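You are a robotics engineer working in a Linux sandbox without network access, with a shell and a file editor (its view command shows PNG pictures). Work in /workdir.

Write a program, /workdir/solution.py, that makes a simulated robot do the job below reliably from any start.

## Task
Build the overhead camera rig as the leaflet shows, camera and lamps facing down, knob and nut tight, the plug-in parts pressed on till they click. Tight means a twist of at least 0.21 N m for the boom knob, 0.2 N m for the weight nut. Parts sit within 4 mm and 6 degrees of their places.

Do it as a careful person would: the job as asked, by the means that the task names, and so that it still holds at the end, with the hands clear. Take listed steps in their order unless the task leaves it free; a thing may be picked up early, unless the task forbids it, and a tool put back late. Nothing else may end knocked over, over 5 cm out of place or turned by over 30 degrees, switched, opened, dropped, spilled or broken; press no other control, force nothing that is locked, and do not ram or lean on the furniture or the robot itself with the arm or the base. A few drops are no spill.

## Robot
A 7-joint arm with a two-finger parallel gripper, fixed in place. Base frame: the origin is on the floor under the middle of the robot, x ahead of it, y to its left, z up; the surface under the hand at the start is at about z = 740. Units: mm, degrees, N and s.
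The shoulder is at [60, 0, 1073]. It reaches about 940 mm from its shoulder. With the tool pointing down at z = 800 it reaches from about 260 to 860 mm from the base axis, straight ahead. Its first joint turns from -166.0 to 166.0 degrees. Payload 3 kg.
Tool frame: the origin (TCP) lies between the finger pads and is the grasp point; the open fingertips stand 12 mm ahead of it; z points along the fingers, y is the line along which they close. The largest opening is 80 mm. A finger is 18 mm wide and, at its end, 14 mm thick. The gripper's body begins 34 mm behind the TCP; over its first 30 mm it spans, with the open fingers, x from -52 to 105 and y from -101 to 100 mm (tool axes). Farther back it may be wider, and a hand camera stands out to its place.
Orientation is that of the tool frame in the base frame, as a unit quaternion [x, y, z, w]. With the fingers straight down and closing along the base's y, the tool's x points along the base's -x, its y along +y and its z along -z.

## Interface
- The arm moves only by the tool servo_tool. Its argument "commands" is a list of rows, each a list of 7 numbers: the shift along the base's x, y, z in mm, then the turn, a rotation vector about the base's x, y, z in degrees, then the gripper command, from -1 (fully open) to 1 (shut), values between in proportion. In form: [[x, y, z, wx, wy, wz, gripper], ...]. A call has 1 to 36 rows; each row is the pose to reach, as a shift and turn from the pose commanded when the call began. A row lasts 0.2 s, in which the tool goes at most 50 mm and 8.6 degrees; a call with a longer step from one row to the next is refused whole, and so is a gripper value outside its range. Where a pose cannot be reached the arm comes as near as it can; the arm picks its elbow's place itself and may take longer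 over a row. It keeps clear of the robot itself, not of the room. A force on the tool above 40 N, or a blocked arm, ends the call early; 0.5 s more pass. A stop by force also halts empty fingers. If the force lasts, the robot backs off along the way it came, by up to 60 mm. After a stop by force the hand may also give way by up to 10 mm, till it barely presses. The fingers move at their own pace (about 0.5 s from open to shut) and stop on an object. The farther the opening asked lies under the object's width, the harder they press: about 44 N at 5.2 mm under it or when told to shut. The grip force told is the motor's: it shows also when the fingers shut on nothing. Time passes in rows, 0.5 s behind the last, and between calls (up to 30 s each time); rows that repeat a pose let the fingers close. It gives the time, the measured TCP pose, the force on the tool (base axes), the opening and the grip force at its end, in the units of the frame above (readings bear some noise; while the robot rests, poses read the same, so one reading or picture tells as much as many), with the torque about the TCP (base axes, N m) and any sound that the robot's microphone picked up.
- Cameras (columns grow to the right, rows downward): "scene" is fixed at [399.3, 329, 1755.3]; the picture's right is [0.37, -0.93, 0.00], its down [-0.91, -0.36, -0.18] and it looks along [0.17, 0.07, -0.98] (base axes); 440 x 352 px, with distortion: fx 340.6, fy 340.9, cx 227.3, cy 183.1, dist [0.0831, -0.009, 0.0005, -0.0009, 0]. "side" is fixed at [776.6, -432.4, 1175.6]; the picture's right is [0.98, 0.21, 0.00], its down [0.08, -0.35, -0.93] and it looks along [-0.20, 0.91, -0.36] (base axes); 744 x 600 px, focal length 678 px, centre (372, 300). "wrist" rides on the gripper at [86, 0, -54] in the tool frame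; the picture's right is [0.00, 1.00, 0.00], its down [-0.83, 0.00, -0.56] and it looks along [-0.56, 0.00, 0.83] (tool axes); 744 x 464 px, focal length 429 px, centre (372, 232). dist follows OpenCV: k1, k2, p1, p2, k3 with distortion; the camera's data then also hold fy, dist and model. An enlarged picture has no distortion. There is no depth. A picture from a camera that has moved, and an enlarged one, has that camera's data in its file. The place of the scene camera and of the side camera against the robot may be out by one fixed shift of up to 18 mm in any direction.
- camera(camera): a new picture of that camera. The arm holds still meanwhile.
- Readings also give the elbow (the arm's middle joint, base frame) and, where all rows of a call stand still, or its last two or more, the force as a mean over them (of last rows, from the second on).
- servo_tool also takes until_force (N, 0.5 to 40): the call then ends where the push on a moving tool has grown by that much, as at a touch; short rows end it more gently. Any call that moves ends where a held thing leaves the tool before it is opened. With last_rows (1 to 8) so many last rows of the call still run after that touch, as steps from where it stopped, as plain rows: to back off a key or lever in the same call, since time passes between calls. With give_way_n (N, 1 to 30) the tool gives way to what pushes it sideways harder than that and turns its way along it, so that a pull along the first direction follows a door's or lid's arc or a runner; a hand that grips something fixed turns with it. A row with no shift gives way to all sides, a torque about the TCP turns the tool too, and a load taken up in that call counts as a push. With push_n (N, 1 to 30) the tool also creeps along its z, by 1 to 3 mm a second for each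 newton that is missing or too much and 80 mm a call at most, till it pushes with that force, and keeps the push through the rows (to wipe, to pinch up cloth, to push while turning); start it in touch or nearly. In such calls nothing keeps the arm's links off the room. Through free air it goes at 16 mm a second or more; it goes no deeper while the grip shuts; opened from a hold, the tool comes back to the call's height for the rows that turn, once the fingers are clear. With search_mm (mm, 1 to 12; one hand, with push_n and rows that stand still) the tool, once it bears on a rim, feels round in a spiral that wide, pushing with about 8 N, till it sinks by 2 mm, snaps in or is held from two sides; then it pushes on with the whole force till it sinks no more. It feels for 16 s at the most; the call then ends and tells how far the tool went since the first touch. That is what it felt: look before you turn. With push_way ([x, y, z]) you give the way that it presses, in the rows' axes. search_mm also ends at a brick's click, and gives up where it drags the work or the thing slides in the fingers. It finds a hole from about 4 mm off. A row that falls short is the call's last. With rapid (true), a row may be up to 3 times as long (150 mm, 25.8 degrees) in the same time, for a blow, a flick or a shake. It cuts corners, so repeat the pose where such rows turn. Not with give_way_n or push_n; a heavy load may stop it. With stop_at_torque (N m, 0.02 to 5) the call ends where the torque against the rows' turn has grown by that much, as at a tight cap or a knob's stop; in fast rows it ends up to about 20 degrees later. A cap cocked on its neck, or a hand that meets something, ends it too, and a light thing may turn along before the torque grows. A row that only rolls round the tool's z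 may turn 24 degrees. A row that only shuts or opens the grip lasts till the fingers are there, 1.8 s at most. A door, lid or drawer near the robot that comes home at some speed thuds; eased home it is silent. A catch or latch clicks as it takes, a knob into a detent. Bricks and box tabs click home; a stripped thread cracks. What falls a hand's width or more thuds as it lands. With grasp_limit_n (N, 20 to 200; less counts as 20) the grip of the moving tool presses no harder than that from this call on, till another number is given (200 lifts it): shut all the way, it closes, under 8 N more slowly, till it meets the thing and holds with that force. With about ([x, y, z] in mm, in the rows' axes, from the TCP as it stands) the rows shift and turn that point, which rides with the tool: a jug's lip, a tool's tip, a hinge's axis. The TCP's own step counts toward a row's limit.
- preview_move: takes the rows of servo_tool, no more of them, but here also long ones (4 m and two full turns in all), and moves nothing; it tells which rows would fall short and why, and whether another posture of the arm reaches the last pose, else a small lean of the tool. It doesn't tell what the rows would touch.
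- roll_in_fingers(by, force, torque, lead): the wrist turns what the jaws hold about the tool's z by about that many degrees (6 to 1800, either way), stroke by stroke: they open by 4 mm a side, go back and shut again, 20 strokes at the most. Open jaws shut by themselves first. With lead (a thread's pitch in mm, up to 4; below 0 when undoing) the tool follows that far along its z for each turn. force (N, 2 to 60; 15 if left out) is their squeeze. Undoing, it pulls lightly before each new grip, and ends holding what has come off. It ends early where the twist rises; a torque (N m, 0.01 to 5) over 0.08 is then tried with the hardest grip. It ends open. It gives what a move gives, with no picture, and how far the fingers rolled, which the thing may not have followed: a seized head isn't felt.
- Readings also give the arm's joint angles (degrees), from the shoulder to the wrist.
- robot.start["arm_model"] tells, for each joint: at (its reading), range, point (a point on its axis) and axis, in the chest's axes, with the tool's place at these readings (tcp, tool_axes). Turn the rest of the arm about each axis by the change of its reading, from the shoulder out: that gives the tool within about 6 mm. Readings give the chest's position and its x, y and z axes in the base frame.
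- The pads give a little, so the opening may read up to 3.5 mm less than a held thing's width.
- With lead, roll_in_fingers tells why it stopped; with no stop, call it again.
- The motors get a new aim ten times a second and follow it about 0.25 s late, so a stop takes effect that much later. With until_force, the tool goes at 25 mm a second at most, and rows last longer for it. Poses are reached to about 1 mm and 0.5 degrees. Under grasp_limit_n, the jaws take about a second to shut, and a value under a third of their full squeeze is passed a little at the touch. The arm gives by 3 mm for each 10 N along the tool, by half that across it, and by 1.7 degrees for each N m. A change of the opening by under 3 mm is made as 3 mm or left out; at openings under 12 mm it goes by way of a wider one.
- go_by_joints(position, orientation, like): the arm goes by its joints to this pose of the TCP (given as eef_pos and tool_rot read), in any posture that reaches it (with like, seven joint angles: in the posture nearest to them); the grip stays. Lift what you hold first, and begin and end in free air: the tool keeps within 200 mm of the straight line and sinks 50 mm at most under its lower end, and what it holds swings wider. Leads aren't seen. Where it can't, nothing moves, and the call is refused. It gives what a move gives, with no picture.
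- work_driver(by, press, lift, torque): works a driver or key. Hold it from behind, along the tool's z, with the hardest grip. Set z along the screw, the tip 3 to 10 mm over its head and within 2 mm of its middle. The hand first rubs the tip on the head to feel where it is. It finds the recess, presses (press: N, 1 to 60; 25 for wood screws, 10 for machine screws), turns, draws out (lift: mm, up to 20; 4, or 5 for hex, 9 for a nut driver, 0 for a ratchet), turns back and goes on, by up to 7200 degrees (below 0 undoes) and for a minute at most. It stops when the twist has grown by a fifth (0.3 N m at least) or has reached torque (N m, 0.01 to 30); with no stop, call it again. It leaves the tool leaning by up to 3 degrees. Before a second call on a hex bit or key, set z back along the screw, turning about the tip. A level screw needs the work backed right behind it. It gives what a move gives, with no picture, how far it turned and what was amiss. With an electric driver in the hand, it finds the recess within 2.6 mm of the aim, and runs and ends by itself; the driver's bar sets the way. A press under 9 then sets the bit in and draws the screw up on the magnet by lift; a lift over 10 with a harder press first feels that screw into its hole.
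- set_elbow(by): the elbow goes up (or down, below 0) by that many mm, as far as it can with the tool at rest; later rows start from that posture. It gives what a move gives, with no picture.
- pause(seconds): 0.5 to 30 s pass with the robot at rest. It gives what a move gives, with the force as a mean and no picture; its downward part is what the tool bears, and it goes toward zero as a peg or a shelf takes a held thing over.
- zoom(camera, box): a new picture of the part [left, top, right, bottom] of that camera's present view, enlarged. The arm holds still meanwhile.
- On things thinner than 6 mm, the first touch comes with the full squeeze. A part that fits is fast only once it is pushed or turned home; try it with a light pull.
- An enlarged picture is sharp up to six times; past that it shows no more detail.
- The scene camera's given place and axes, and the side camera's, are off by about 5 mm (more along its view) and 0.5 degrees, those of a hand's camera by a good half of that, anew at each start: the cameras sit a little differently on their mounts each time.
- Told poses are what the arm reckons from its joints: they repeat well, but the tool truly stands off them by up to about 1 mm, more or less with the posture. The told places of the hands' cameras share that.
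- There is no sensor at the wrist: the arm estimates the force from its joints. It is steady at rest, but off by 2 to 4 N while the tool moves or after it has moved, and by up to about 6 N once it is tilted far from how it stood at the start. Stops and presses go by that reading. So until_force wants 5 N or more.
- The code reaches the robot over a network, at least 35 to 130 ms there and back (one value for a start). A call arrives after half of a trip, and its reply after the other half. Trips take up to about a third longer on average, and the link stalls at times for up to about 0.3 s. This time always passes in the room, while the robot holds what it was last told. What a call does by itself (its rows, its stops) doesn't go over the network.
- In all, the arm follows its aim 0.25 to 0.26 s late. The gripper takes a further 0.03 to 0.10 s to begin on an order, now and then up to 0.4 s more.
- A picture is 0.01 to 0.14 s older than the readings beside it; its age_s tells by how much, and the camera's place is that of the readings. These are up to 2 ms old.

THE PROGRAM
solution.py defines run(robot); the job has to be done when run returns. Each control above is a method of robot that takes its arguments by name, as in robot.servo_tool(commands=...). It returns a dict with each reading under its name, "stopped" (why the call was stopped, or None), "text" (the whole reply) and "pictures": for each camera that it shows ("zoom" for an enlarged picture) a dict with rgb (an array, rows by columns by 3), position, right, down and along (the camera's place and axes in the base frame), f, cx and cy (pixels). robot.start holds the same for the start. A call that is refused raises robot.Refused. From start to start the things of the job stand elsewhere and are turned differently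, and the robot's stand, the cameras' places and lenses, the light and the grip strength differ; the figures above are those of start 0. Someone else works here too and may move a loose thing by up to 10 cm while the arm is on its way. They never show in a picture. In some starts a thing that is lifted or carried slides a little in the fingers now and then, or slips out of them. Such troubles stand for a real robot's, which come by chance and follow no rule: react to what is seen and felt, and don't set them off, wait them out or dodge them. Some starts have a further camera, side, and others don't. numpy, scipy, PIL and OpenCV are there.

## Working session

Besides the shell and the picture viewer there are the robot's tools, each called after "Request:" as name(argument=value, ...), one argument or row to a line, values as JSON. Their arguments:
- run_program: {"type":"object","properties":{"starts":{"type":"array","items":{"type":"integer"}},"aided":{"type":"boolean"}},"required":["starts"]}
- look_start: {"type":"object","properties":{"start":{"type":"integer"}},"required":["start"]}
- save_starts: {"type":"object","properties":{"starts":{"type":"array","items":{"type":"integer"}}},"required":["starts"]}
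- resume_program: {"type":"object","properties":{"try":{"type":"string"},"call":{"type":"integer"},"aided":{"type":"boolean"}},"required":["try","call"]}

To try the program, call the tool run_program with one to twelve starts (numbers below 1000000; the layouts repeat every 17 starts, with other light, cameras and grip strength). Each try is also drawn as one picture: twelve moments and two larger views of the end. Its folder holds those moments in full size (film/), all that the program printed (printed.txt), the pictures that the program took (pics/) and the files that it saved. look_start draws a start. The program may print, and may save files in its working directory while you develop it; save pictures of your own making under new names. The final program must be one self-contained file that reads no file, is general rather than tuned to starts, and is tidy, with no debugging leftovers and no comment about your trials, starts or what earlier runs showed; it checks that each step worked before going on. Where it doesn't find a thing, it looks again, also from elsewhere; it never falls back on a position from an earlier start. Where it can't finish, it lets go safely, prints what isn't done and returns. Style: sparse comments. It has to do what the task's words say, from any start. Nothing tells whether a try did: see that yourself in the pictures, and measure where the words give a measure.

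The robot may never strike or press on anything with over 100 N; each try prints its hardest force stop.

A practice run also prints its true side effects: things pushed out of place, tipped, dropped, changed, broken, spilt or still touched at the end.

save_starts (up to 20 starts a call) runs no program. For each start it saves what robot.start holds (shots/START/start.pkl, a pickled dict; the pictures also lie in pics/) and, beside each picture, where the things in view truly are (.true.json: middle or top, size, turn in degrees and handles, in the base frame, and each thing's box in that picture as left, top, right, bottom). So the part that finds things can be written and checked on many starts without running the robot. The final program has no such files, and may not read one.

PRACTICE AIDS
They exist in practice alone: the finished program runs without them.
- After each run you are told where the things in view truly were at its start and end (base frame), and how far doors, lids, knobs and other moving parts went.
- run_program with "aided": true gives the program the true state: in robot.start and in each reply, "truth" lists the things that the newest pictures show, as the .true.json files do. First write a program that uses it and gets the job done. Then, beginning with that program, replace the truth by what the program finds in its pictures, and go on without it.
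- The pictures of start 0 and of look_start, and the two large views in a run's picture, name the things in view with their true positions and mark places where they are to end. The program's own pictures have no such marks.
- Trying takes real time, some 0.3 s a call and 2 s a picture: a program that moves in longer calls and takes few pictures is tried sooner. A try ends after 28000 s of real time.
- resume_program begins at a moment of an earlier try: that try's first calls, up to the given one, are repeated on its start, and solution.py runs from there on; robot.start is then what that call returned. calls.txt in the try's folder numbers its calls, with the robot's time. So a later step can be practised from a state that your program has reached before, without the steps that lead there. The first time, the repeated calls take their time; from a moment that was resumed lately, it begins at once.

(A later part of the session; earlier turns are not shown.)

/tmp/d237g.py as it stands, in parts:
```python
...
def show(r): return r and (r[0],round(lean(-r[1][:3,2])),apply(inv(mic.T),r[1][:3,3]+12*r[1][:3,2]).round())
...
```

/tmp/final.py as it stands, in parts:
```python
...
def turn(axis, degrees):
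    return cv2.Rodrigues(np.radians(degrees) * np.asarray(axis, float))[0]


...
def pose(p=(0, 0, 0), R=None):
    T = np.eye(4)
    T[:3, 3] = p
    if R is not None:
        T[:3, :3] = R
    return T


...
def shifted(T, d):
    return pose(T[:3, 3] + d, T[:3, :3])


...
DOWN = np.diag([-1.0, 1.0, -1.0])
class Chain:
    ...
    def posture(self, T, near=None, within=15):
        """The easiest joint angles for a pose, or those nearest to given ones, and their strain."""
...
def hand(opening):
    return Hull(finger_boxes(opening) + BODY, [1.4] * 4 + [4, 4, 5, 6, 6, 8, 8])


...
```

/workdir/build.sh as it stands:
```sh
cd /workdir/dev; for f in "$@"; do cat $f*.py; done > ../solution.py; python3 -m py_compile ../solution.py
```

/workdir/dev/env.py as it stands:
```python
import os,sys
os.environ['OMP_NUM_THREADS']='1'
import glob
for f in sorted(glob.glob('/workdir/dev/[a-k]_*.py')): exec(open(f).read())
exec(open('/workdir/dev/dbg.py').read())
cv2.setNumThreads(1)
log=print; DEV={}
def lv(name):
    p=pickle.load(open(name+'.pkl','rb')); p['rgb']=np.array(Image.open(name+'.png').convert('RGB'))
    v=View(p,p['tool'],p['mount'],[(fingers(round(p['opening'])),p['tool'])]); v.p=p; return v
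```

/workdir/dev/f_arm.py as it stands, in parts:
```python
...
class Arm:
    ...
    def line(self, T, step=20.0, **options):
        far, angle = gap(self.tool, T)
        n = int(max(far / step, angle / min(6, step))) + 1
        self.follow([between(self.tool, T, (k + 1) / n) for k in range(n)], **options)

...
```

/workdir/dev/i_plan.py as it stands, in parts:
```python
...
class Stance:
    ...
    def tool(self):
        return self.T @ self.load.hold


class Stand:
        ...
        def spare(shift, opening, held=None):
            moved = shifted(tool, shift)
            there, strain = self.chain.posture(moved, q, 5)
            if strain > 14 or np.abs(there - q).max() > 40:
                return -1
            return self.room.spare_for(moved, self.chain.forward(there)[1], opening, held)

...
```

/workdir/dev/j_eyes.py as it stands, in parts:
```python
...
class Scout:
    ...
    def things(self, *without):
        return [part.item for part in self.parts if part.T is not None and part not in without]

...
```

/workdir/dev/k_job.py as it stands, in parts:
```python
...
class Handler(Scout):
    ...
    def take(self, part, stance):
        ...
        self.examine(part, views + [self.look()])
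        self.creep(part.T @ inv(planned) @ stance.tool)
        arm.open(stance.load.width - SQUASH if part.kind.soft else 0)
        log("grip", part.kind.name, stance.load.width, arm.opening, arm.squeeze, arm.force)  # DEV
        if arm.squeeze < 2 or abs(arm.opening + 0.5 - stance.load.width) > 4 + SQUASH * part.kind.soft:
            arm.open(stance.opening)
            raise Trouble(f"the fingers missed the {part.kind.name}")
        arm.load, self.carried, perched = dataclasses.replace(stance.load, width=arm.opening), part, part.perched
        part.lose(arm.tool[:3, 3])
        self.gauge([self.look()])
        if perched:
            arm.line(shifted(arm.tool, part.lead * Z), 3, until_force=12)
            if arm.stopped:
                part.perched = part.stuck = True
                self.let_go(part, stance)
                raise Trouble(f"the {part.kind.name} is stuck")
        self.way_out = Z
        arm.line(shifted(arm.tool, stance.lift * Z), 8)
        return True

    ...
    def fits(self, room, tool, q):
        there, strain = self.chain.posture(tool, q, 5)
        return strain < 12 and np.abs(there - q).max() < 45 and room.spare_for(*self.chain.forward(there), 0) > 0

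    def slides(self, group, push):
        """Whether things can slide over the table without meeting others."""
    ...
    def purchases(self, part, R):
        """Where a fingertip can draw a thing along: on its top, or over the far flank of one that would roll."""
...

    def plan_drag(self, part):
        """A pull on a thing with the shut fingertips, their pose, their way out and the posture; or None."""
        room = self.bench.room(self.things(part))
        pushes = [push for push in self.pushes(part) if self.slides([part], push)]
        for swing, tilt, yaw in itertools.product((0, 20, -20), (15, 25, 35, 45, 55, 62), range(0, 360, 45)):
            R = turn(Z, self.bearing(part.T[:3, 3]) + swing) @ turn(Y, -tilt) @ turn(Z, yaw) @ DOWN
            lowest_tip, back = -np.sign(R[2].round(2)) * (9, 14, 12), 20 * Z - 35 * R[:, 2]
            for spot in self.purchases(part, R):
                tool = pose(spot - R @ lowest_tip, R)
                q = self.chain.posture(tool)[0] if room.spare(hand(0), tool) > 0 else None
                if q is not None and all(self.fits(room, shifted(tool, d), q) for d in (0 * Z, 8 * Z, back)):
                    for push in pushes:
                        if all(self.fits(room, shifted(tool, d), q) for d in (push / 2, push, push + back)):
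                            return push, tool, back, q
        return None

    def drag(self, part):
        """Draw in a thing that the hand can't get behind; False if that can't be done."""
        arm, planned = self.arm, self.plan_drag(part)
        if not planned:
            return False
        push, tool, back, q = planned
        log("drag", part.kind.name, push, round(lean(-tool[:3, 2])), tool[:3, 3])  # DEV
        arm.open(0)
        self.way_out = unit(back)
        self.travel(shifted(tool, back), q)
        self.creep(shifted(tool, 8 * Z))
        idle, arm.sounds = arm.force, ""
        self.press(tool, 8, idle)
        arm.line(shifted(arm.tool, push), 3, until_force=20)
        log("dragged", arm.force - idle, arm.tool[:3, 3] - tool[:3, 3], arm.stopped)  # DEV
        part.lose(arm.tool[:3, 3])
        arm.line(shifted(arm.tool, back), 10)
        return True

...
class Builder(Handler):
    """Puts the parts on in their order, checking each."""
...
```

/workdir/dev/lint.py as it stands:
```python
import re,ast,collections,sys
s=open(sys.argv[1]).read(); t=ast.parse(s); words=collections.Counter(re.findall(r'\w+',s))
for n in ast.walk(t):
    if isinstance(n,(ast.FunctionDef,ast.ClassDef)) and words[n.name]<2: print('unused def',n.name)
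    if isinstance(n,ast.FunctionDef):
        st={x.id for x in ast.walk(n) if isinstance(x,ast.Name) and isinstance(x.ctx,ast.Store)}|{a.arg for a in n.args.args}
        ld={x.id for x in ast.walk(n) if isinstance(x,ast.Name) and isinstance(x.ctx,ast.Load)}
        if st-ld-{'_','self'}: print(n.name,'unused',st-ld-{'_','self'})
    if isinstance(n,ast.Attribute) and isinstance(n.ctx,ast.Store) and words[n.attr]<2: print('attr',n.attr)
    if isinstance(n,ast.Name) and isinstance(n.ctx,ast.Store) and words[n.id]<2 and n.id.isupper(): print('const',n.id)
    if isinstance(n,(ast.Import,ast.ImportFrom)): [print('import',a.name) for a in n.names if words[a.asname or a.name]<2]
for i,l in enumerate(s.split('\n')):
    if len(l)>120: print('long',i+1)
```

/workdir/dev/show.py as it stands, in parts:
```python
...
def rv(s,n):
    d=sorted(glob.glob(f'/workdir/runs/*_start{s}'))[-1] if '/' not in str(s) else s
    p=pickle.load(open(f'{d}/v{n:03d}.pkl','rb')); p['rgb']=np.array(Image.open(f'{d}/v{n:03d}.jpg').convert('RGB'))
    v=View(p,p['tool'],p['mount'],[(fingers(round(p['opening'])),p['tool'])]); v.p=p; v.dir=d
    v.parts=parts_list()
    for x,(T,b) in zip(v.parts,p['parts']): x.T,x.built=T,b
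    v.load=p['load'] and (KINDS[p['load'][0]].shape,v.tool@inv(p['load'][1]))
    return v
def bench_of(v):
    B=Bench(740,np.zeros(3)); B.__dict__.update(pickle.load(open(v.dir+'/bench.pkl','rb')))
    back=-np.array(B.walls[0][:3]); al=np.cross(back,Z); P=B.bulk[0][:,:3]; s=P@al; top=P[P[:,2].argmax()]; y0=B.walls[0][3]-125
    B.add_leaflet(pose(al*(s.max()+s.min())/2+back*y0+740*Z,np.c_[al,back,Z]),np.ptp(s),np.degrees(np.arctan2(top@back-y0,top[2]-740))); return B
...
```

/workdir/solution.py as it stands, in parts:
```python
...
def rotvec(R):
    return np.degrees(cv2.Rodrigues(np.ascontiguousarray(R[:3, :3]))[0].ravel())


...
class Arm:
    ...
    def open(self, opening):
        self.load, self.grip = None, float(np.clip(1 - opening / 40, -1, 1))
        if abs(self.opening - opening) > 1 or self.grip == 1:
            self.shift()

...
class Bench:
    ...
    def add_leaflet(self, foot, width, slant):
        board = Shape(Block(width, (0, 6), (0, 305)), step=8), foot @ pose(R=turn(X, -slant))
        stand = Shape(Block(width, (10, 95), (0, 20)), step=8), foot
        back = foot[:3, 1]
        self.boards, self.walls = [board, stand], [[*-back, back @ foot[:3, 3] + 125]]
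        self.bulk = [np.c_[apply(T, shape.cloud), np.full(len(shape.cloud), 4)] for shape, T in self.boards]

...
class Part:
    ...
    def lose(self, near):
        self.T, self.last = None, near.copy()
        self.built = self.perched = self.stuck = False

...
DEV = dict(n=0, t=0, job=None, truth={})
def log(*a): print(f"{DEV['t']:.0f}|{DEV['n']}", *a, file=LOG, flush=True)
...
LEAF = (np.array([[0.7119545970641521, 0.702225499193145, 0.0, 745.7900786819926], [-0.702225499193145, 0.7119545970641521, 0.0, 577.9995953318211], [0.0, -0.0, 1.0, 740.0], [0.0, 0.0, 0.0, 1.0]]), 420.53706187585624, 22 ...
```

```bash
cd /workdir && sed -i '/room.extra = 0/d' dev/k_job.py && cat > /tmp/x237.py <<'E'

_survey0 = Builder.survey
def survey2(self):
    _survey0(self)
    lamp = self.parts[12]; lamp.T = lamp.seat
    for p in self.parts[:13]: p.built = p.fast = True
    for p in self.parts[13:]: p.lose(np.array([758., 546, 750]))
    self.bench.add_leaflet(*LEAF)
Builder.survey = survey2
E
python3 - <<'E'
__name__='x'; exec(open('/workdir/dev/show.py').read())
v=rv('/workdir/runs/050_start237',143); B=bench_of(v); foot=B.boards[1][1]
w=float(B.boards[0][0].size[0]); s=float(-rotvec(inv(foot)@B.boards[0][1])[0])
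open('/tmp/x237.py','a').write(f'LEAF = (np.array({foot.tolist()}), {w}, {s})\n'); print(w,s)
E
python3 dev/resume.py 050_start237 143 /tmp/x237.py; tail -n 4 solution.py | cut -c1-200
```

```text
420.53706187585624 22.141362446160468
647 1304.9 s camera

    for p in self.parts[13:]: p.lose(np.array([758., 546, 750]))
    self.bench.add_leaflet(*LEAF)
Builder.survey = survey2
LEAF = (np.array([[0.7119545970641521, 0.702225499193145, 0.0, 745.7900786819926], [-0.702225499193145, 0.7119545970641521, 0.0, 577.9995953318211], [0.0, -0.0, 1.0, 740.0], [0.0, 0.0, 0.0, 1.0]]), 42
```

Request:
resume_program(
  try="049_start237",
  call=902,
)

```text
start 237: the program ran to its end; ended at 2746 s after 298 calls; force stops 0; side effects: none; picture: runs/051_start237/film.png
truly, at the start (base frame, mm): rig base middle [575.0, 398.0, 761.0], turned -45.0 degrees; boom arm middle [746.0, 410.0, 768.0], turned -45.0 degrees; counterweight middle [262.0, 340.0, 745.0], turned 138.0 degrees; counterweight middle [560.0, 530.0, 745.0], turned -44.0 degrees; counterweight middle [382.0, 476.0, 745.0], turned -179.0 degrees; small camera middle [515.0, 281.0, 761.0], turned 43.0 degrees; puck lamp middle [440.0, 668.0, 755.0], turned 176.0 degrees; puck lamp middle [345.0, 541.0, 755.0], turned 87.0 degrees; thick pole middle [617.0, 618.0, 753.0], turned 3.0 degrees; thin pole middle [490.0, 601.0, 796.0], turned -75.0 degrees; boom knob middle [582.0, 252.0, 749.0], turned -178.0 degrees; weight nut middle [457.0, 558.0, 748.0], turned -5.0 degrees; camera battery middle [563.0, 108.0, 749.0], turned -125.0 degrees; plug-in microphone middle [648.0, 263.0, 750.0], turned 152.0 degrees; foam windshield middle [745.0, 126.0, 755.0], turned -129.0 degrees
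truly, at the end (base frame, mm): rig base middle [704.0, 334.0, 761.0], turned -43.0 degrees; boom arm middle [733.0, 364.0, 953.0], turned 46.0 degrees; counterweight middle [655.0, 283.0, 964.0], turned 123.0 degrees; counterweight middle [655.0, 284.0, 944.0], turned 34.0 degrees; counterweight middle [655.0, 283.0, 954.0], turned 33.0 degrees; small camera middle [797.0, 432.0, 938.0], turned -134.0 degrees; puck lamp middle [843.0, 389.0, 938.0], turned 118.0 degrees; puck lamp middle [753.0, 475.0, 938.0], turned -123.0 degrees; thick pole middle [704.0, 334.0, 813.0], turned -43.0 degrees; thin pole middle [704.0, 334.0, 902.0], turned -44.0 degrees; boom knob middle [704.0, 334.0, 954.0], turned 24.0 degrees; weight nut middle [656.0, 283.0, 978.0], turned 93.0 degrees; camera battery middle [797.0, 432.0, 965.0], turned -134.0 degrees; plug-in microphone middle [747.0, 379.0, 963.0], turned -126.0 degrees; foam windshield middle [747.0, 379.0, 984.0], turned -166.0 degrees
The rig is built.
```

```bash
cd /workdir; cp final_v4.py solution.py; grep -n -i "trouble\|aside\|shove\|drag\|study\|fetch\|judge\|reply" runs/051_start237/log.txt | cut -c1-190
```

```text
4:2024|8 study windshield 0.73 [0. 0. 1.] 0.3 [762.4  76.5 755.4]
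5:2024|8 shove base [128.4 -55.8   0. ] 15 [496.7 431.5 758.4]
7:2100|10 drag microphone [-87.4  21.4   0. ] 55 [740.6 563.5 770.3]
9:2159|10 dragged [ 0.1 -1.1  0.8] [-87.1  22.   -5. ] None
13:2198|15 study microphone 0.19 [-0.4  0.1 -0.9] 5.9 [629.5 350.6 769.5]
15:2214|18 study microphone 0.52 [-0.3  0.9  0. ] -0.2 [755.8 546.5 749.7]
16:2214|18 shove base [  4.6 -44.8   0. ] 48 [686.5 426.8 764.2]
19:2285|20 drag microphone [-90.   -0.7   0. ] 62 [732.6 555.  768.7]
21:2361|20 dragged [ 1.4 -0.2  4.4] [-89.7  -0.8  -4.7] None
24:2393|25 study microphone 0.63 [-0.8 -0.6  0. ] -0.4 [747.4 541.9 749.4]
25:2393|25 drag microphone [-89.7  -7.6   0. ] 62 [736.6 550.2 770.9]
27:2463|25 dragged [ 1.1 -0.6  0. ] [-89.2  -7.   -6.3] None
31:2495|30 study microphone 0.57 [-0.3  1.   0. ] -0.4 [736.7 532.9 749.6]
32:2495|30 drag microphone [-89.6  -8.6   0. ] 45 [730.8 551.5 767.1]
36:2560|30 dragged [0.9 0.2 0.1] [-89.   -9.1  -4.9] None
39:2592|34 study microphone 0.64 [-1.  -0.1  0. ] -1.2 [737.8 527.7 748.7]
40:2592|34 fetch microphone [(np.float64(5.1), 45), (np.float64(2.9), 45)] [-10.5   0.   27.2]
50:2657|41   reply None snap [-0.7 -0.8 14.2] ['work', 'persist', 'advance', 'put_on', 'press', 'shift']
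55:2668|44 judge microphone 0.85 0.95 [-0.1 -0.1  0.3] 0.2 True
56:2668|44 fetch windshield [(np.float64(1.5), 0), (np.float64(0.6), 0)] [ 0.   0.  14.9]
66:2722|51   reply None snap [0.7 1.7 5.5] ['persist', 'advance', 'put_on', 'insert', 'press', 'shift']
71:2731|54 judge windshield 0.78 0.94 [-0.  -0.1  0.5] 2.4 True
74:2738|56 judge windshield 0.78 0.92 [-0.2 -0.1  0.6] 0.5 True
76:2738|56 judge lamp 0.65 0.82 [ 1.2  0.1 -0.3] 0.7 True
78:2738|56 judge lamp 0.61 0.86 [ 0.2  0.8 -0.5] 0.6 True
80:2738|56 judge battery 0.65 0.83 [ 0.7  0.1 -1. ] 1.9 True
```

View /workdir/runs/051_start237/film.png

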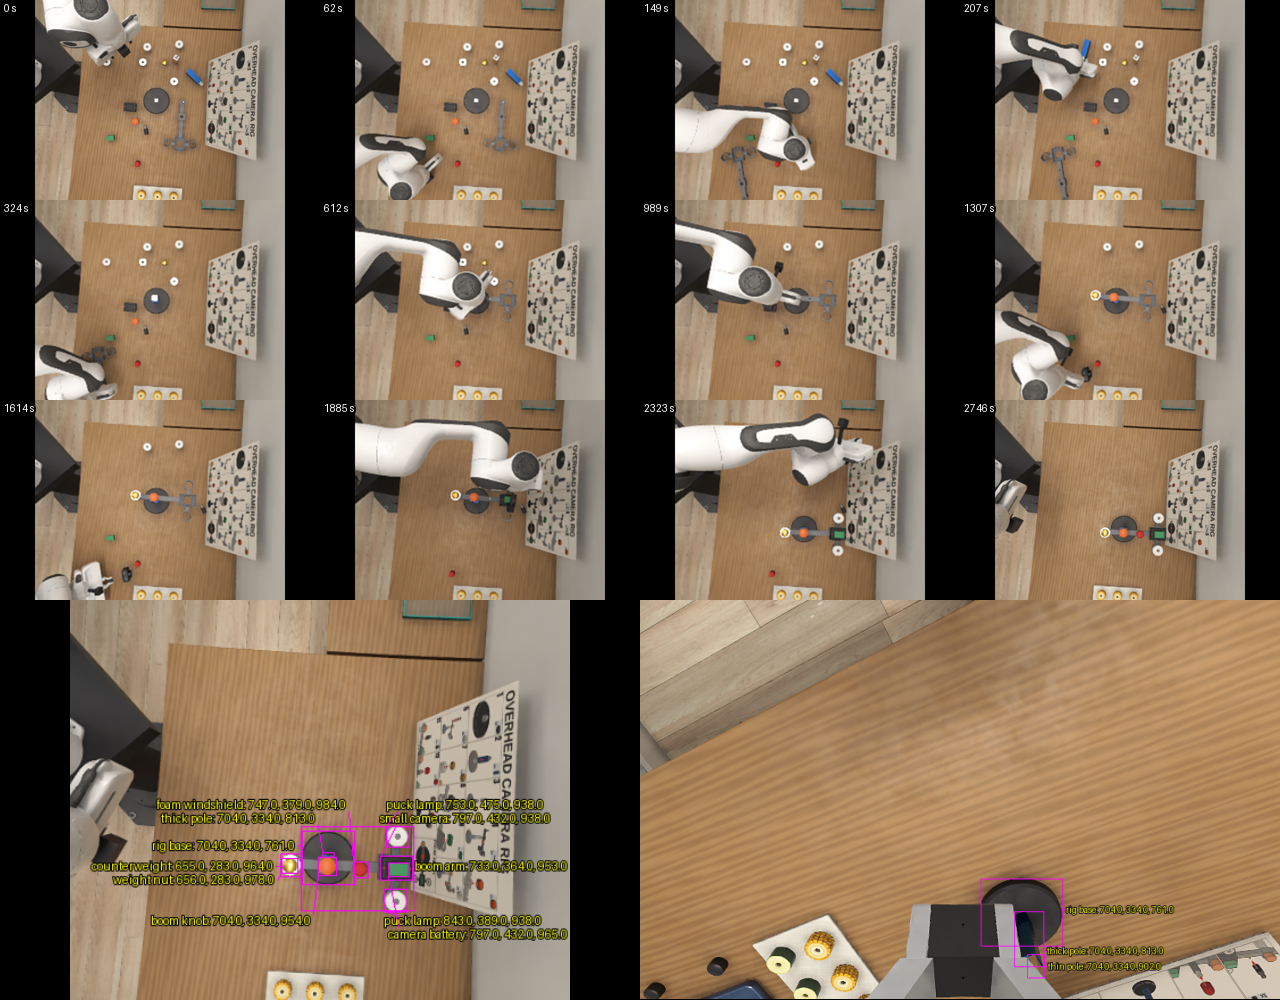

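```bash
cd /workdir && python3 - <<'E'
p='/workdir/dev/k_job.py'; s=open(p).read()
old='''        part.lose(arm.tool[:3, 3])
        arm.line(shifted(arm.tool, back), 10)
        return True
'''
assert s.count(old)==1
s=s.replace(old,'''        part.lose(tool[:3, 3] + push / 2)
        arm.line(shifted(arm.tool, back), 10)
        return True
''')
open(p,'w').write(s)
E
grep -H " drag" runs/*/log.txt | cut -c1-170; cat final.sh
```

```text
runs/040_start150/log.txt:139|0 drag thick pole [-84.7 -30.3   0. ] 25 135 [905.3 107.7 767.9]
runs/040_start150/log.txt:175|0 dragged [ 1.6 -3.7  4. ] [-83.5 -31.4  -1. ] None
runs/045_start211/log.txt:603|72 drag boom knob [-58.8 -68.2   0. ] 35 180 [926.  156.1 757.6]
runs/045_start211/log.txt:653|72 dragged [ 1.  -0.4  0. ] [-58.8 -67.8  -5.2] None
runs/045_start211/log.txt:686|77 drag boom knob [-73.  -52.6   0. ] 35 180 [926.  146.2 757.6]
runs/045_start211/log.txt:733|77 dragged [0.5 1.1 0.6] [-73.3 -52.4  -4.7] None
runs/045_start211/log.txt:765|82 drag boom knob [-72.8 -52.9   0. ] 35 180 [928.  145.4 757.6]
runs/045_start211/log.txt:812|82 dragged [ 0.3 -0.1 -0.9] [-72.5 -52.7  -5.1] None
runs/045_start211/log.txt:837|85 drag boom knob [-31.5  32.1   0. ] 45 180 [939.5 142.8 757.6]
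runs/045_start211/log.txt:886|85 dragged [ 1.7 -2.4  8.4] [-30.4  32.4   0.6] None
runs/051_start237/log.txt:2100|10 drag microphone [-87.4  21.4   0. ] 55 [740.6 563.5 770.3]
runs/051_start237/log.txt:2159|10 dragged [ 0.1 -1.1  0.8] [-87.1  22.   -5. ] None
runs/051_start237/log.txt:2285|20 drag microphone [-90.   -0.7   0. ] 62 [732.6 555.  768.7]
runs/051_start237/log.txt:2361|20 dragged [ 1.4 -0.2  4.4] [-89.7  -0.8  -4.7] None
runs/051_start237/log.txt:2393|25 drag microphone [-89.7  -7.6   0. ] 62 [736.6 550.2 770.9]
runs/051_start237/log.txt:2463|25 dragged [ 1.1 -0.6  0. ] [-89.2  -7.   -6.3] None
runs/051_start237/log.txt:2495|30 drag microphone [-89.6  -8.6   0. ] 45 [730.8 551.5 767.1]
runs/051_start237/log.txt:2560|30 dragged [0.9 0.2 0.1] [-89.   -9.1  -4.9] None
cd /workdir/dev; cat a_*.py b_*.py c_*.py d_k*.py e_*.py f_*.py g_*.py h_*.py i_*.py j_*.py k_*.py | grep -v '# DEV$' > ${1:-../solution.py}; python3 -m py_compile ${1:-../solution.py}
```

```bash
cd /workdir && head -n 6 runs/040_start150/log.txt | cut -c1-160; head -n 3 runs/040_start150/calls.txt; grep -n -i "trouble\|aside\|shove\|drag\|study" runs/039_start150/log.txt | cut -c1-170; ls runs/039_start150 | grep pkl | tail -n 2; echo; grep -n -i "trouble\|aside\|shove\|drag\|study" runs/045_start211/log.txt | cut -c1-170; cat runs/045_start211/printed.txt | tail -n 5; tail -n 22 runs/040_start150/solution.py | cut -c1-160
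```

```text
139|0 drag thick pole [-84.7 -30.3   0. ] 25 135 [905.3 107.7 767.9]
168|0 press 8 [-5.9 -0.6  8.2] [-0.3 -0.6  0.1] 
175|0 dragged [ 1.6 -3.7  4. ] [-83.5 -31.4  -1. ] None
196|2 track 0.77 [0.3 8. ]
196|2 identify thick pole [np.float64(0.78), np.float64(0.15), np.float64(0.13)]
203|2 travel off [1.7 0.3] [ 9.5 57.2 -2.  62.5 -3.5 58.8 69.4] [ 9.2 56.9 -1.8 63.  -3.7 58.3 69.5]
1 1.8 s servo_tool
2 3.5 s servo_tool
3 5.8 s servo_tool
25:111|11 TROUBLE the fingers missed the thick pole [841. 111. 758.] 41.5 0.1
28:116|12 TROUBLE the thick pole is not where it was [808. 139. 800.] 41.5 0.0
31:139|17 study thick pole 0.7 [-1. -0.  0.] -0.3 [918.   98.3 754.2]
32:139|17 TROUBLE the hand can't get at the thick pole [851.  24. 947.] 41.5 0.2
33:139|17 TROUBLE the hand can't get at the thick pole [851.  24. 947.] 41.5 0.2
v017.pkl
v018.pkl

21:54|9 shove boom [-41.5 -17.4   0. ] 35 [850.  347.4 759.5]
24:150|14 study boom 0.43 [0. 0. 1.] -0.5 [777.9 342.7 767.9]
25:150|14 aside boom [639.2 -27.1 740.6] 1 [5.0, 1.5]
31:196|17 TROUBLE the boom slipped out of the fingers [773. 212. 843.] 0.0 31.7
38:233|22 study boom 0.45 [0. 0. 1.] -0.4 [801.  229.  767.9]
39:269|25 study boom knob 0.59 [-0. -0.  1.] -0.6 [936.7 157.4 748.5]
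40:286|28 study battery 0.61 [ 0. -0.  1.] -0.2 [753.6 193.  749.9]
41:286|28 aside boom [639.2 -27.1 740.6] 1 [1.5, 1.5]
70:434|47 TROUBLE the thin pole slipped out of the fingers [552. 501. 887.] 0.0 31.7
74:468|52 study thin pole 0.57 [ 0.  1. -0.] -0.3 [604.1 527.9 751.8]
103:603|72 drag boom knob [-58.8 -68.2   0. ] 35 180 [926.  156.1 757.6]
105:653|72 dragged [ 1.  -0.4  0. ] [-58.8 -67.8  -5.2] None
108:686|77 study boom knob 0.59 [ 0. -0.  1.] -0.5 [936.8 148.  748.6]
109:686|77 drag boom knob [-73.  -52.6   0. ] 35 180 [926.  146.2 757.6]
111:733|77 dragged [0.5 1.1 0.6] [-73.3 -52.4  -4.7] None
114:765|82 study boom knob 0.6 [ 0. -0.  1.] -0.7 [938.4 147.1 748.4]
115:765|82 drag boom knob [-72.8 -52.9   0. ] 35 180 [928.  145.4 757.6]
117:812|82 dragged [ 0.3 -0.1 -0.9] [-72.5 -52.7  -5.1] None
120:837|85 drag boom knob [-31.5  32.1   0. ] 45 180 [939.5 142.8 757.6]
122:886|85 dragged [ 1.7 -2.4  8.4] [-30.4  32.4   0.6] None
125:916|90 study boom knob 0.63 [ 0. -0.  1.] -0.5 [917.8 177.9 748.6]
126:916|90 aside boom knob [660.2 -23.4 740.6] 1 [7.5, 4.8]
Stopped: test over.
Not done: camera, battery, lamp, lamp, microphone, windshield
def run(robot):
    try: _run(robot)
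    except Exception: log(traceback.format_exc()); print("CRASH", traceback.format_exc()[-300:])
    pickle.dump({k: v for k, v in vars(DEV["job"].bench).items() if k != "boards"}, open("bench.pkl", "wb"))
    log("END cpu", round(time.process_time()))

import base64, zlib
STATE = pickle.loads(zlib.decompress(base64.b64decode(b'eJys3Hk8VV3fOH5kDFGEzPOsyDyeJWOmzPN0zMqUWSqUIc4+5ygqNJcylKHRkJwjKZGiUEoyJ8lMEvntdF3XuR/rfp7v/Xr97vNHOfuz
def survey(self):
    p, b = STATE; self.bench.__dict__.update(b); self.arm.mount = p["mount"]; self.charted = True
    for k, (x, (T, built)) in enumerate(zip(self.parts, p["parts"])):
        x.T, x.built = T, built; x.fast = x.fast or built
        if "flags" in p: x.perched, x.fast, x.tumbled = p["flags"][k]
    self.site = self.base.T
    if p["load"]:
        self.carried = x = next(x for x in self.parts if x.kind.name == p["load"][0] and not x.built); x.misses = 1
        self.arm.load = Load(x.kind, p["load"][1], self.arm.opening); self.arm.grip = 1.0
Builder.survey = survey
_run2 = run
def run(robot):
    robot.start.setdefault("arm_model", STATE[0]["model"]); robot.start["pictures"].setdefault("scene", STATE[0]["scene"]); _run2(robot)
if STATE[0]["parts"][0][1]: Builder.choose_site = lambda self: None
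```

```bash
cd /workdir && python3 - <<'E'
p='/workdir/dev/k_job.py'; s=open(p).read()
a=s.index('    def plan_drag(self, part):'); b=s.index('    def drag(self, part):')
s=s[:a]+'''    def plan_drag(self, part):
        """A pull on a thing with the shut fingertips, their pose, their way out and the posture; or None."""
        room, bearing = self.bench.room(self.things(part)), self.bearing(part.T[:3, 3])
        pushes = [push for push in self.pushes(part) if self.slides([part], push)]
        angles = itertools.product((0, 20, -20), (15, 25, 35, 45, 55, 62), range(0, 360, 45))
        turns = [turn(Z, bearing + swing) @ turn(Y, -tilt) @ turn(Z, yaw) @ DOWN for swing, tilt, yaw in angles]
        for spots in zip(*(self.purchases(part, R) for R in turns)):
            for R, spot in zip(turns, spots):
                lowest_tip, back = -np.sign(R[2].round(2)) * (9, 14, 12), 20 * Z - 35 * R[:, 2]
                tool = pose(spot - R @ lowest_tip, R)
                q = self.chain.posture(tool)[0] if room.spare(hand(0), tool) > 0 else None
                if q is not None and all(self.fits(room, shifted(tool, d), q) for d in (0 * Z, 8 * Z, back)):
                    for push in pushes:
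                        if all(self.fits(room, shifted(tool, d), q) for d in (push / 2, push, push + back)):
                            return push, tool, back, q
        return None

'''+s[b:]
open(p,'w').write(s)
E
cat > /tmp/xk.py <<'E'

_persist = Builder.persist
def persist(self, part, step, done):
    if part is self.parts[STOP]:
        if step == self.advance: raise RuntimeError("test over")
    _persist(self, part, step, done)
Builder.persist = persist
STOP = 5
E
python3 dev/resume.py 045_start211 72 /tmp/xk.py
```

```text
305 602.6 s camera
```

Request:
resume_program(
  try="045_start211",
  call=305,
)

```text
start 211: the program ran to its end; ended at 1004 s after 141 calls; force stops 0; side effects: none; picture: runs/052_start211/film.png
truly, at the start (base frame, mm): rig base middle [588.0, 286.0, 761.0], turned 51.0 degrees; boom arm middle [810.0, 354.0, 768.0], turned -47.0 degrees; counterweight middle [418.0, 192.0, 745.0], turned 39.0 degrees; counterweight middle [483.0, 384.0, 745.0], turned 114.0 degrees; counterweight middle [671.0, 472.0, 745.0], turned 4.0 degrees; small camera middle [845.0, 37.0, 761.0], turned -11.0 degrees; puck lamp middle [417.0, 558.0, 755.0], turned -48.0 degrees; puck lamp middle [394.0, 490.0, 755.0], turned -163.0 degrees; thick pole middle [583.0, 539.0, 753.0], turned -164.0 degrees; thin pole middle [474.0, 587.0, 796.0], turned -76.0 degrees; boom knob middle [926.0, 167.0, 749.0], turned 86.0 degrees; weight nut middle [324.0, 358.0, 748.0], turned -71.0 degrees; camera battery middle [800.0, 162.0, 749.0], turned -172.0 degrees; plug-in microphone middle [607.0, 111.0, 750.0], turned -90.0 degrees; foam windshield middle [647.0, 194.0, 755.0], turned -68.0 degrees
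truly, at the end (base frame, mm): rig base middle [587.0, 286.0, 761.0], turned 51.0 degrees; boom arm middle [614.0, 319.0, 953.0], turned 51.0 degrees; counterweight middle [418.0, 192.0, 745.0], turned 39.0 degrees; counterweight middle [483.0, 384.0, 745.0], turned 114.0 degrees; counterweight middle [671.0, 472.0, 745.0], turned 4.0 degrees; small camera middle [845.0, 37.0, 761.0], turned -11.0 degrees; puck lamp middle [417.0, 558.0, 755.0], turned -48.0 degrees; puck lamp middle [394.0, 490.0, 755.0], turned -163.0 degrees; thick pole middle [588.0, 286.0, 813.0], turned -39.0 degrees; thin pole middle [588.0, 286.0, 902.0], turned -39.0 degrees; boom knob middle [588.0, 286.0, 954.0], turned 27.0 degrees; weight nut middle [324.0, 358.0, 748.0], turned -71.0 degrees; camera battery middle [753.0, 193.0, 749.0], turned -111.0 degrees; plug-in microphone middle [607.0, 111.0, 750.0], turned -90.0 degrees; foam windshield middle [647.0, 194.0, 755.0], turned -68.0 degrees
Stopped: test over.
Not done: counterweight, counterweight, counterweight, weight nut, camera, battery, lamp, lamp, microphone, windshield
```

```bash
cd /workdir && grep -n -i "trouble\|aside\|shove\|drag\|study" runs/052_start211/log.txt | cut -c1-170; sed -i 's/STOP = 5/STOP = 2/' /tmp/xk.py; python3 dev/resume.py 039_start150 17 /tmp/xk.py
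```

```text
6:632|3 TROUBLE the boom is stuck [ 597.  298. 1001.] 45.6 0.0
10:635|6 drag boom knob [-26.2 -36.6   0. ] 45 [934.4 157.  772.5]
12:685|6 dragged [0.6 1.2 8.6] [-25.3 -34.7   0.6] None
15:723|14 study boom knob 0.65 [0. 0. 1.] -0.1 [906.3 121.1 749. ]
16:723|14 aside boom knob [660.2 -23.4 740.6] 1 [4.9, 3.4]
62 139.4 s camera
```

Request:
resume_program(
  try="039_start150",
  call=62,
)

```text
start 150: the program ran to its end; ended at 278 s after 74 calls; force stops 0; side effects: none; picture: runs/053_start150/film.png
truly, at the start (base frame, mm): rig base middle [576.0, -210.0, 761.0], turned -13.0 degrees; boom arm middle [758.0, -302.0, 768.0], turned -90.0 degrees; counterweight middle [788.0, -110.0, 745.0], turned 155.0 degrees; counterweight middle [440.0, 68.0, 745.0], turned 30.0 degrees; counterweight middle [425.0, -68.0, 745.0], turned 165.0 degrees; small camera middle [538.0, -71.0, 761.0], turned 13.0 degrees; puck lamp middle [696.0, -111.0, 755.0], turned 5.0 degrees; puck lamp middle [583.0, 36.0, 755.0], turned 71.0 degrees; thick pole middle [853.0, 103.0, 753.0], turned 140.0 degrees; thin pole middle [652.0, 59.0, 796.0], turned -128.0 degrees; boom knob middle [638.0, -498.0, 749.0], turned -38.0 degrees; weight nut middle [826.0, -31.0, 748.0], turned -7.0 degrees; camera battery middle [478.0, -413.0, 749.0], turned 47.0 degrees; plug-in microphone middle [559.0, -418.0, 750.0], turned 163.0 degrees; foam windshield middle [809.0, -467.0, 755.0], turned 105.0 degrees
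truly, at the end (base frame, mm): rig base middle [576.0, -210.0, 761.0], turned -13.0 degrees; boom arm middle [758.0, -302.0, 768.0], turned -90.0 degrees; counterweight middle [788.0, -110.0, 745.0], turned 155.0 degrees; counterweight middle [440.0, 68.0, 745.0], turned 30.0 degrees; counterweight middle [425.0, -68.0, 745.0], turned 165.0 degrees; small camera middle [538.0, -71.0, 761.0], turned 13.0 degrees; puck lamp middle [696.0, -111.0, 755.0], turned 5.0 degrees; puck lamp middle [583.0, 36.0, 755.0], turned 71.0 degrees; thick pole middle [576.0, -210.0, 813.0], turned -13.0 degrees; thin pole middle [652.0, 59.0, 796.0], turned -128.0 degrees; boom knob middle [638.0, -498.0, 749.0], turned -38.0 degrees; weight nut middle [826.0, -31.0, 748.0], turned -7.0 degrees; camera battery middle [478.0, -413.0, 749.0], turned 47.0 degrees; plug-in microphone middle [559.0, -418.0, 750.0], turned 163.0 degrees; foam windshield middle [809.0, -467.0, 755.0], turned 105.0 degrees
Stopped: test over.
Not done: thin pole, boom, boom knob, counterweight, counterweight, counterweight, weight nut, camera, battery, lamp, lamp, microphone, windshield
```

```bash
cd /workdir && grep -n -i "trouble\|aside\|shove\|drag" runs/053_start150/log.txt | cut -c1-150; python3 dev/resume.py 050_start237 143 /tmp/x237.py
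```

```text
1:139|0 drag thick pole [-68.6  58.2   0. ] 35 [929.8  90.  785.7]
3:175|0 dragged [ 4.2 -1.5  5. ] [-67.3  57.2  -0. ] None
647 1304.9 s camera
```

Request:
resume_program(
  try="049_start237",
  call=902,
)

```text
start 237: the program ran to its end; ended at 2756 s after 286 calls; force stops 0; side effects: none; picture: runs/054_start237/film.png
truly, at the start (base frame, mm): rig base middle [575.0, 398.0, 761.0], turned -45.0 degrees; boom arm middle [746.0, 410.0, 768.0], turned -45.0 degrees; counterweight middle [262.0, 340.0, 745.0], turned 138.0 degrees; counterweight middle [560.0, 530.0, 745.0], turned -44.0 degrees; counterweight middle [382.0, 476.0, 745.0], turned -179.0 degrees; small camera middle [515.0, 281.0, 761.0], turned 43.0 degrees; puck lamp middle [440.0, 668.0, 755.0], turned 176.0 degrees; puck lamp middle [345.0, 541.0, 755.0], turned 87.0 degrees; thick pole middle [617.0, 618.0, 753.0], turned 3.0 degrees; thin pole middle [490.0, 601.0, 796.0], turned -75.0 degrees; boom knob middle [582.0, 252.0, 749.0], turned -178.0 degrees; weight nut middle [457.0, 558.0, 748.0], turned -5.0 degrees; camera battery middle [563.0, 108.0, 749.0], turned -125.0 degrees; plug-in microphone middle [648.0, 263.0, 750.0], turned 152.0 degrees; foam windshield middle [745.0, 126.0, 755.0], turned -129.0 degrees
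truly, at the end (base frame, mm): rig base middle [774.0, 296.0, 761.0], turned -38.0 degrees; boom arm middle [800.0, 329.0, 953.0], turned 51.0 degrees; counterweight middle [729.0, 242.0, 964.0], turned 128.0 degrees; counterweight middle [730.0, 243.0, 944.0], turned 38.0 degrees; counterweight middle [729.0, 242.0, 954.0], turned 38.0 degrees; small camera middle [858.0, 402.0, 938.0], turned -129.0 degrees; puck lamp middle [907.0, 363.0, 938.0], turned 122.0 degrees; puck lamp middle [810.0, 441.0, 938.0], turned -118.0 degrees; thick pole middle [774.0, 296.0, 813.0], turned -39.0 degrees; thin pole middle [774.0, 296.0, 902.0], turned -39.0 degrees; boom knob middle [774.0, 297.0, 954.0], turned 29.0 degrees; weight nut middle [730.0, 242.0, 978.0], turned 98.0 degrees; camera battery middle [858.0, 402.0, 965.0], turned -129.0 degrees; plug-in microphone middle [813.0, 345.0, 963.0], turned 167.0 degrees; foam windshield middle [813.0, 345.0, 984.0], turned 23.0 degrees
The rig is built.
```

```bash
cd /workdir && grep -n -i "trouble\|aside\|shove\|drag" runs/054_start237/log.txt | cut -c1-150; sh final.sh && python3 dev/lint.py solution.py; cp solution.py final_v5.py; diff final_v4.py final_v5.py; grep -c "DEV\|log(" solution.py; awk 'length>120' solution.py | wc -l
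```

```text
5:2024|8 shove base [128.4 -55.8   0. ] 15 [496.5 431.5 758.4]
7:2091|10 shove base [ 79.8 -41.7   0. ] 15 [532.8 422.8 758. ]
9:2159|12 drag microphone [-88.1  18.3   0. ] 55 [740.1 563.5 770.3]
11:2228|12 dragged [ 0.4  0.3 -1.3] [-88.3  17.9  -4.5] None
15:2254|16 shove base [  2.7 -44.9   0. ] 48 [669.9 433.8 764.7]
17:2324|18 shove base [ 23.4 -38.5   0. ] 20 [636.  410.2 760.1]
19:2392|20 drag microphone [-89.6   8.8   0. ] 62 [742.4 550.3 771.7]
21:2458|20 dragged [ 1.  -0.  -1.3] [-89.5   8.1  -7.4] None
25:2485|25 shove base [ 86.9 -23.5   0. ] 15 [616.  343.1 758.9]
28:2546|27 shove microphone [-44.9   3.    0. ] 48 [772.  523.4 763.8]
unused def run
outline unused {'eye', 'step'}
1913,1918c1913,1930
<     def drag(self, part):
<         """Draw in a thing that is too far out to get behind, with the shut fingertips on its top."""
<         arm, room, own = self.arm, self.bench.room(self.things(part)), apply(part.T, part.kind.shape.cloud)
<         face = own[own[:, 2] > own[:, 2].max() - 1]
<         inner = face[np.argsort(np.linalg.norm(face - self.chain.shoulder, axis=1))[:len(face) // 3 + 1]]
<         tops = face.mean(axis=0), inner.mean(axis=0)
---
>     def purchases(self, part, R):
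>         """Where a fingertip can draw a thing along: on its top, or over the far flank of one that would roll."""
>         own = apply(part.T, part.kind.shape.cloud)
>         if part.kind.symmetry or abs(part.T[2, 2]) > 0.7:
>             face = own[own[:, 2] > own[:, 2].max() - 1]
>             inner = face[np.argsort(np.linalg.norm(face - self.chain.shoulder, axis=1))[:len(face) // 3 + 1]]
>             return [face.mean(axis=0), inner.mean(axis=0)]
>         side = unit(np.cross(Z, R[:, 2]))
>         across, rise = own @ side, own @ np.cross(R[:, 2], side)
>         hooks = []
>         for at in across.min() + np.ptp(across) * np.array([0.5, 0.2, 0.8, 0, 1]):
>             i = np.where(np.abs(across - at) < 14, rise, -np.inf).argmax()
>             hooks.append(own[i] + (at - across[i]) * side + R[:, 2])
>         return hooks
> 
>     def plan_drag(self, part):
>         """A pull on a thing with the shut fingertips, their pose, their way out and the posture; or None."""
>         room, bearing = self.bench.room(self.things(part)), self.bearing(part.T[:3, 3])
1920,1936c1932,1960
<         for push, top, tilt, yaw in itertools.product(pushes, tops, (15, 25, 35, 45), range(0, 360, 45)):
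<             R = turn(Z, self.bearing(top)) @ turn(Y, -tilt) @ turn(Z, yaw) @ DOWN
<             lowest_tip = -np.sign(R[2].round(2)) * (9, 14, 12)
<             tool = pose(top - R @ lowest_tip, R)
<             q, stops = self.chain.posture(tool)[0], (50 * Z, 0 * Z, push / 2, push, push + 50 * Z)
<             if q is not None and all(self.fits(room, shifted(tool, d), q) for d in stops):
<                 arm.open(0)
<                 self.way_out = Z
<                 self.travel(shifted(tool, 50 * Z), q)
<                 self.creep(shifted(tool, 8 * Z))
<                 idle, arm.sounds = arm.force, ""
<                 self.press(tool, 8, idle)
<                 arm.line(shifted(arm.tool, push), 3, until_force=20)
<                 arm.line(shifted(arm.tool, 50 * Z), 10)
<                 part.lose(top + push)
<                 return True
<         return False
---
>         angles = itertools.product((0, 20, -20), (15, 25, 35, 45, 55, 62), range(0, 360, 45))
>         turns = [turn(Z, bearing + swing) @ turn(Y, -tilt) @ turn(Z, yaw) @ DOWN for swing, tilt, yaw in angles]
>         for spots in zip(*(self.purchases(part, R) for R in turns)):
>             for R, spot in zip(turns, spots):
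>                 lowest_tip, back = -np.sign(R[2].round(2)) * (9, 14, 12), 20 * Z - 35 * R[:, 2]
>                 tool = pose(spot - R @ lowest_tip, R)
>                 q = self.chain.posture(tool)[0] if room.spare(hand(0), tool) > 0 else None
>                 if q is not None and all(self.fits(room, shifted(tool, d), q) for d in (0 * Z, 8 * Z, back)):
>                     for push in pushes:
>                         if all(self.fits(room, shifted(tool, d), q) for d in (push / 2, push, push + back)):
>                             return push, tool, back, q
>         return None
> 
>     def drag(self, part):
>         """Draw in a thing that the hand can't get behind; False if that can't be done."""
>         arm, planned = self.arm, self.plan_drag(part)
>         if not planned:
>             return False
>         push, tool, back, q = planned
>         arm.open(0)
>         self.way_out = unit(back)
>         self.travel(shifted(tool, back), q)
>         self.creep(shifted(tool, 8 * Z))
>         idle, arm.sounds = arm.force, ""
>         self.press(tool, 8, idle)
>         arm.line(shifted(arm.tool, push), 3, until_force=20)
>         part.lose(tool[:3, 3] + push / 2)
>         arm.line(shifted(arm.tool, back), 10)
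>         return True
1964,1965c1988,1990
<         return (self.move(part, self.plan_aside(part, 4)) or self.make_room(part, lambda: self.plan_aside(part))
<                 or (not part.perched and self.drag(part)))
---
>         if self.move(part, self.plan_aside(part, 4)) or self.make_room(part, lambda: self.plan_aside(part)):
>             return True
>         return not part.perched and (self.drag(part) or self.make_room(part, lambda: self.plan_drag(part)))
2
0
```

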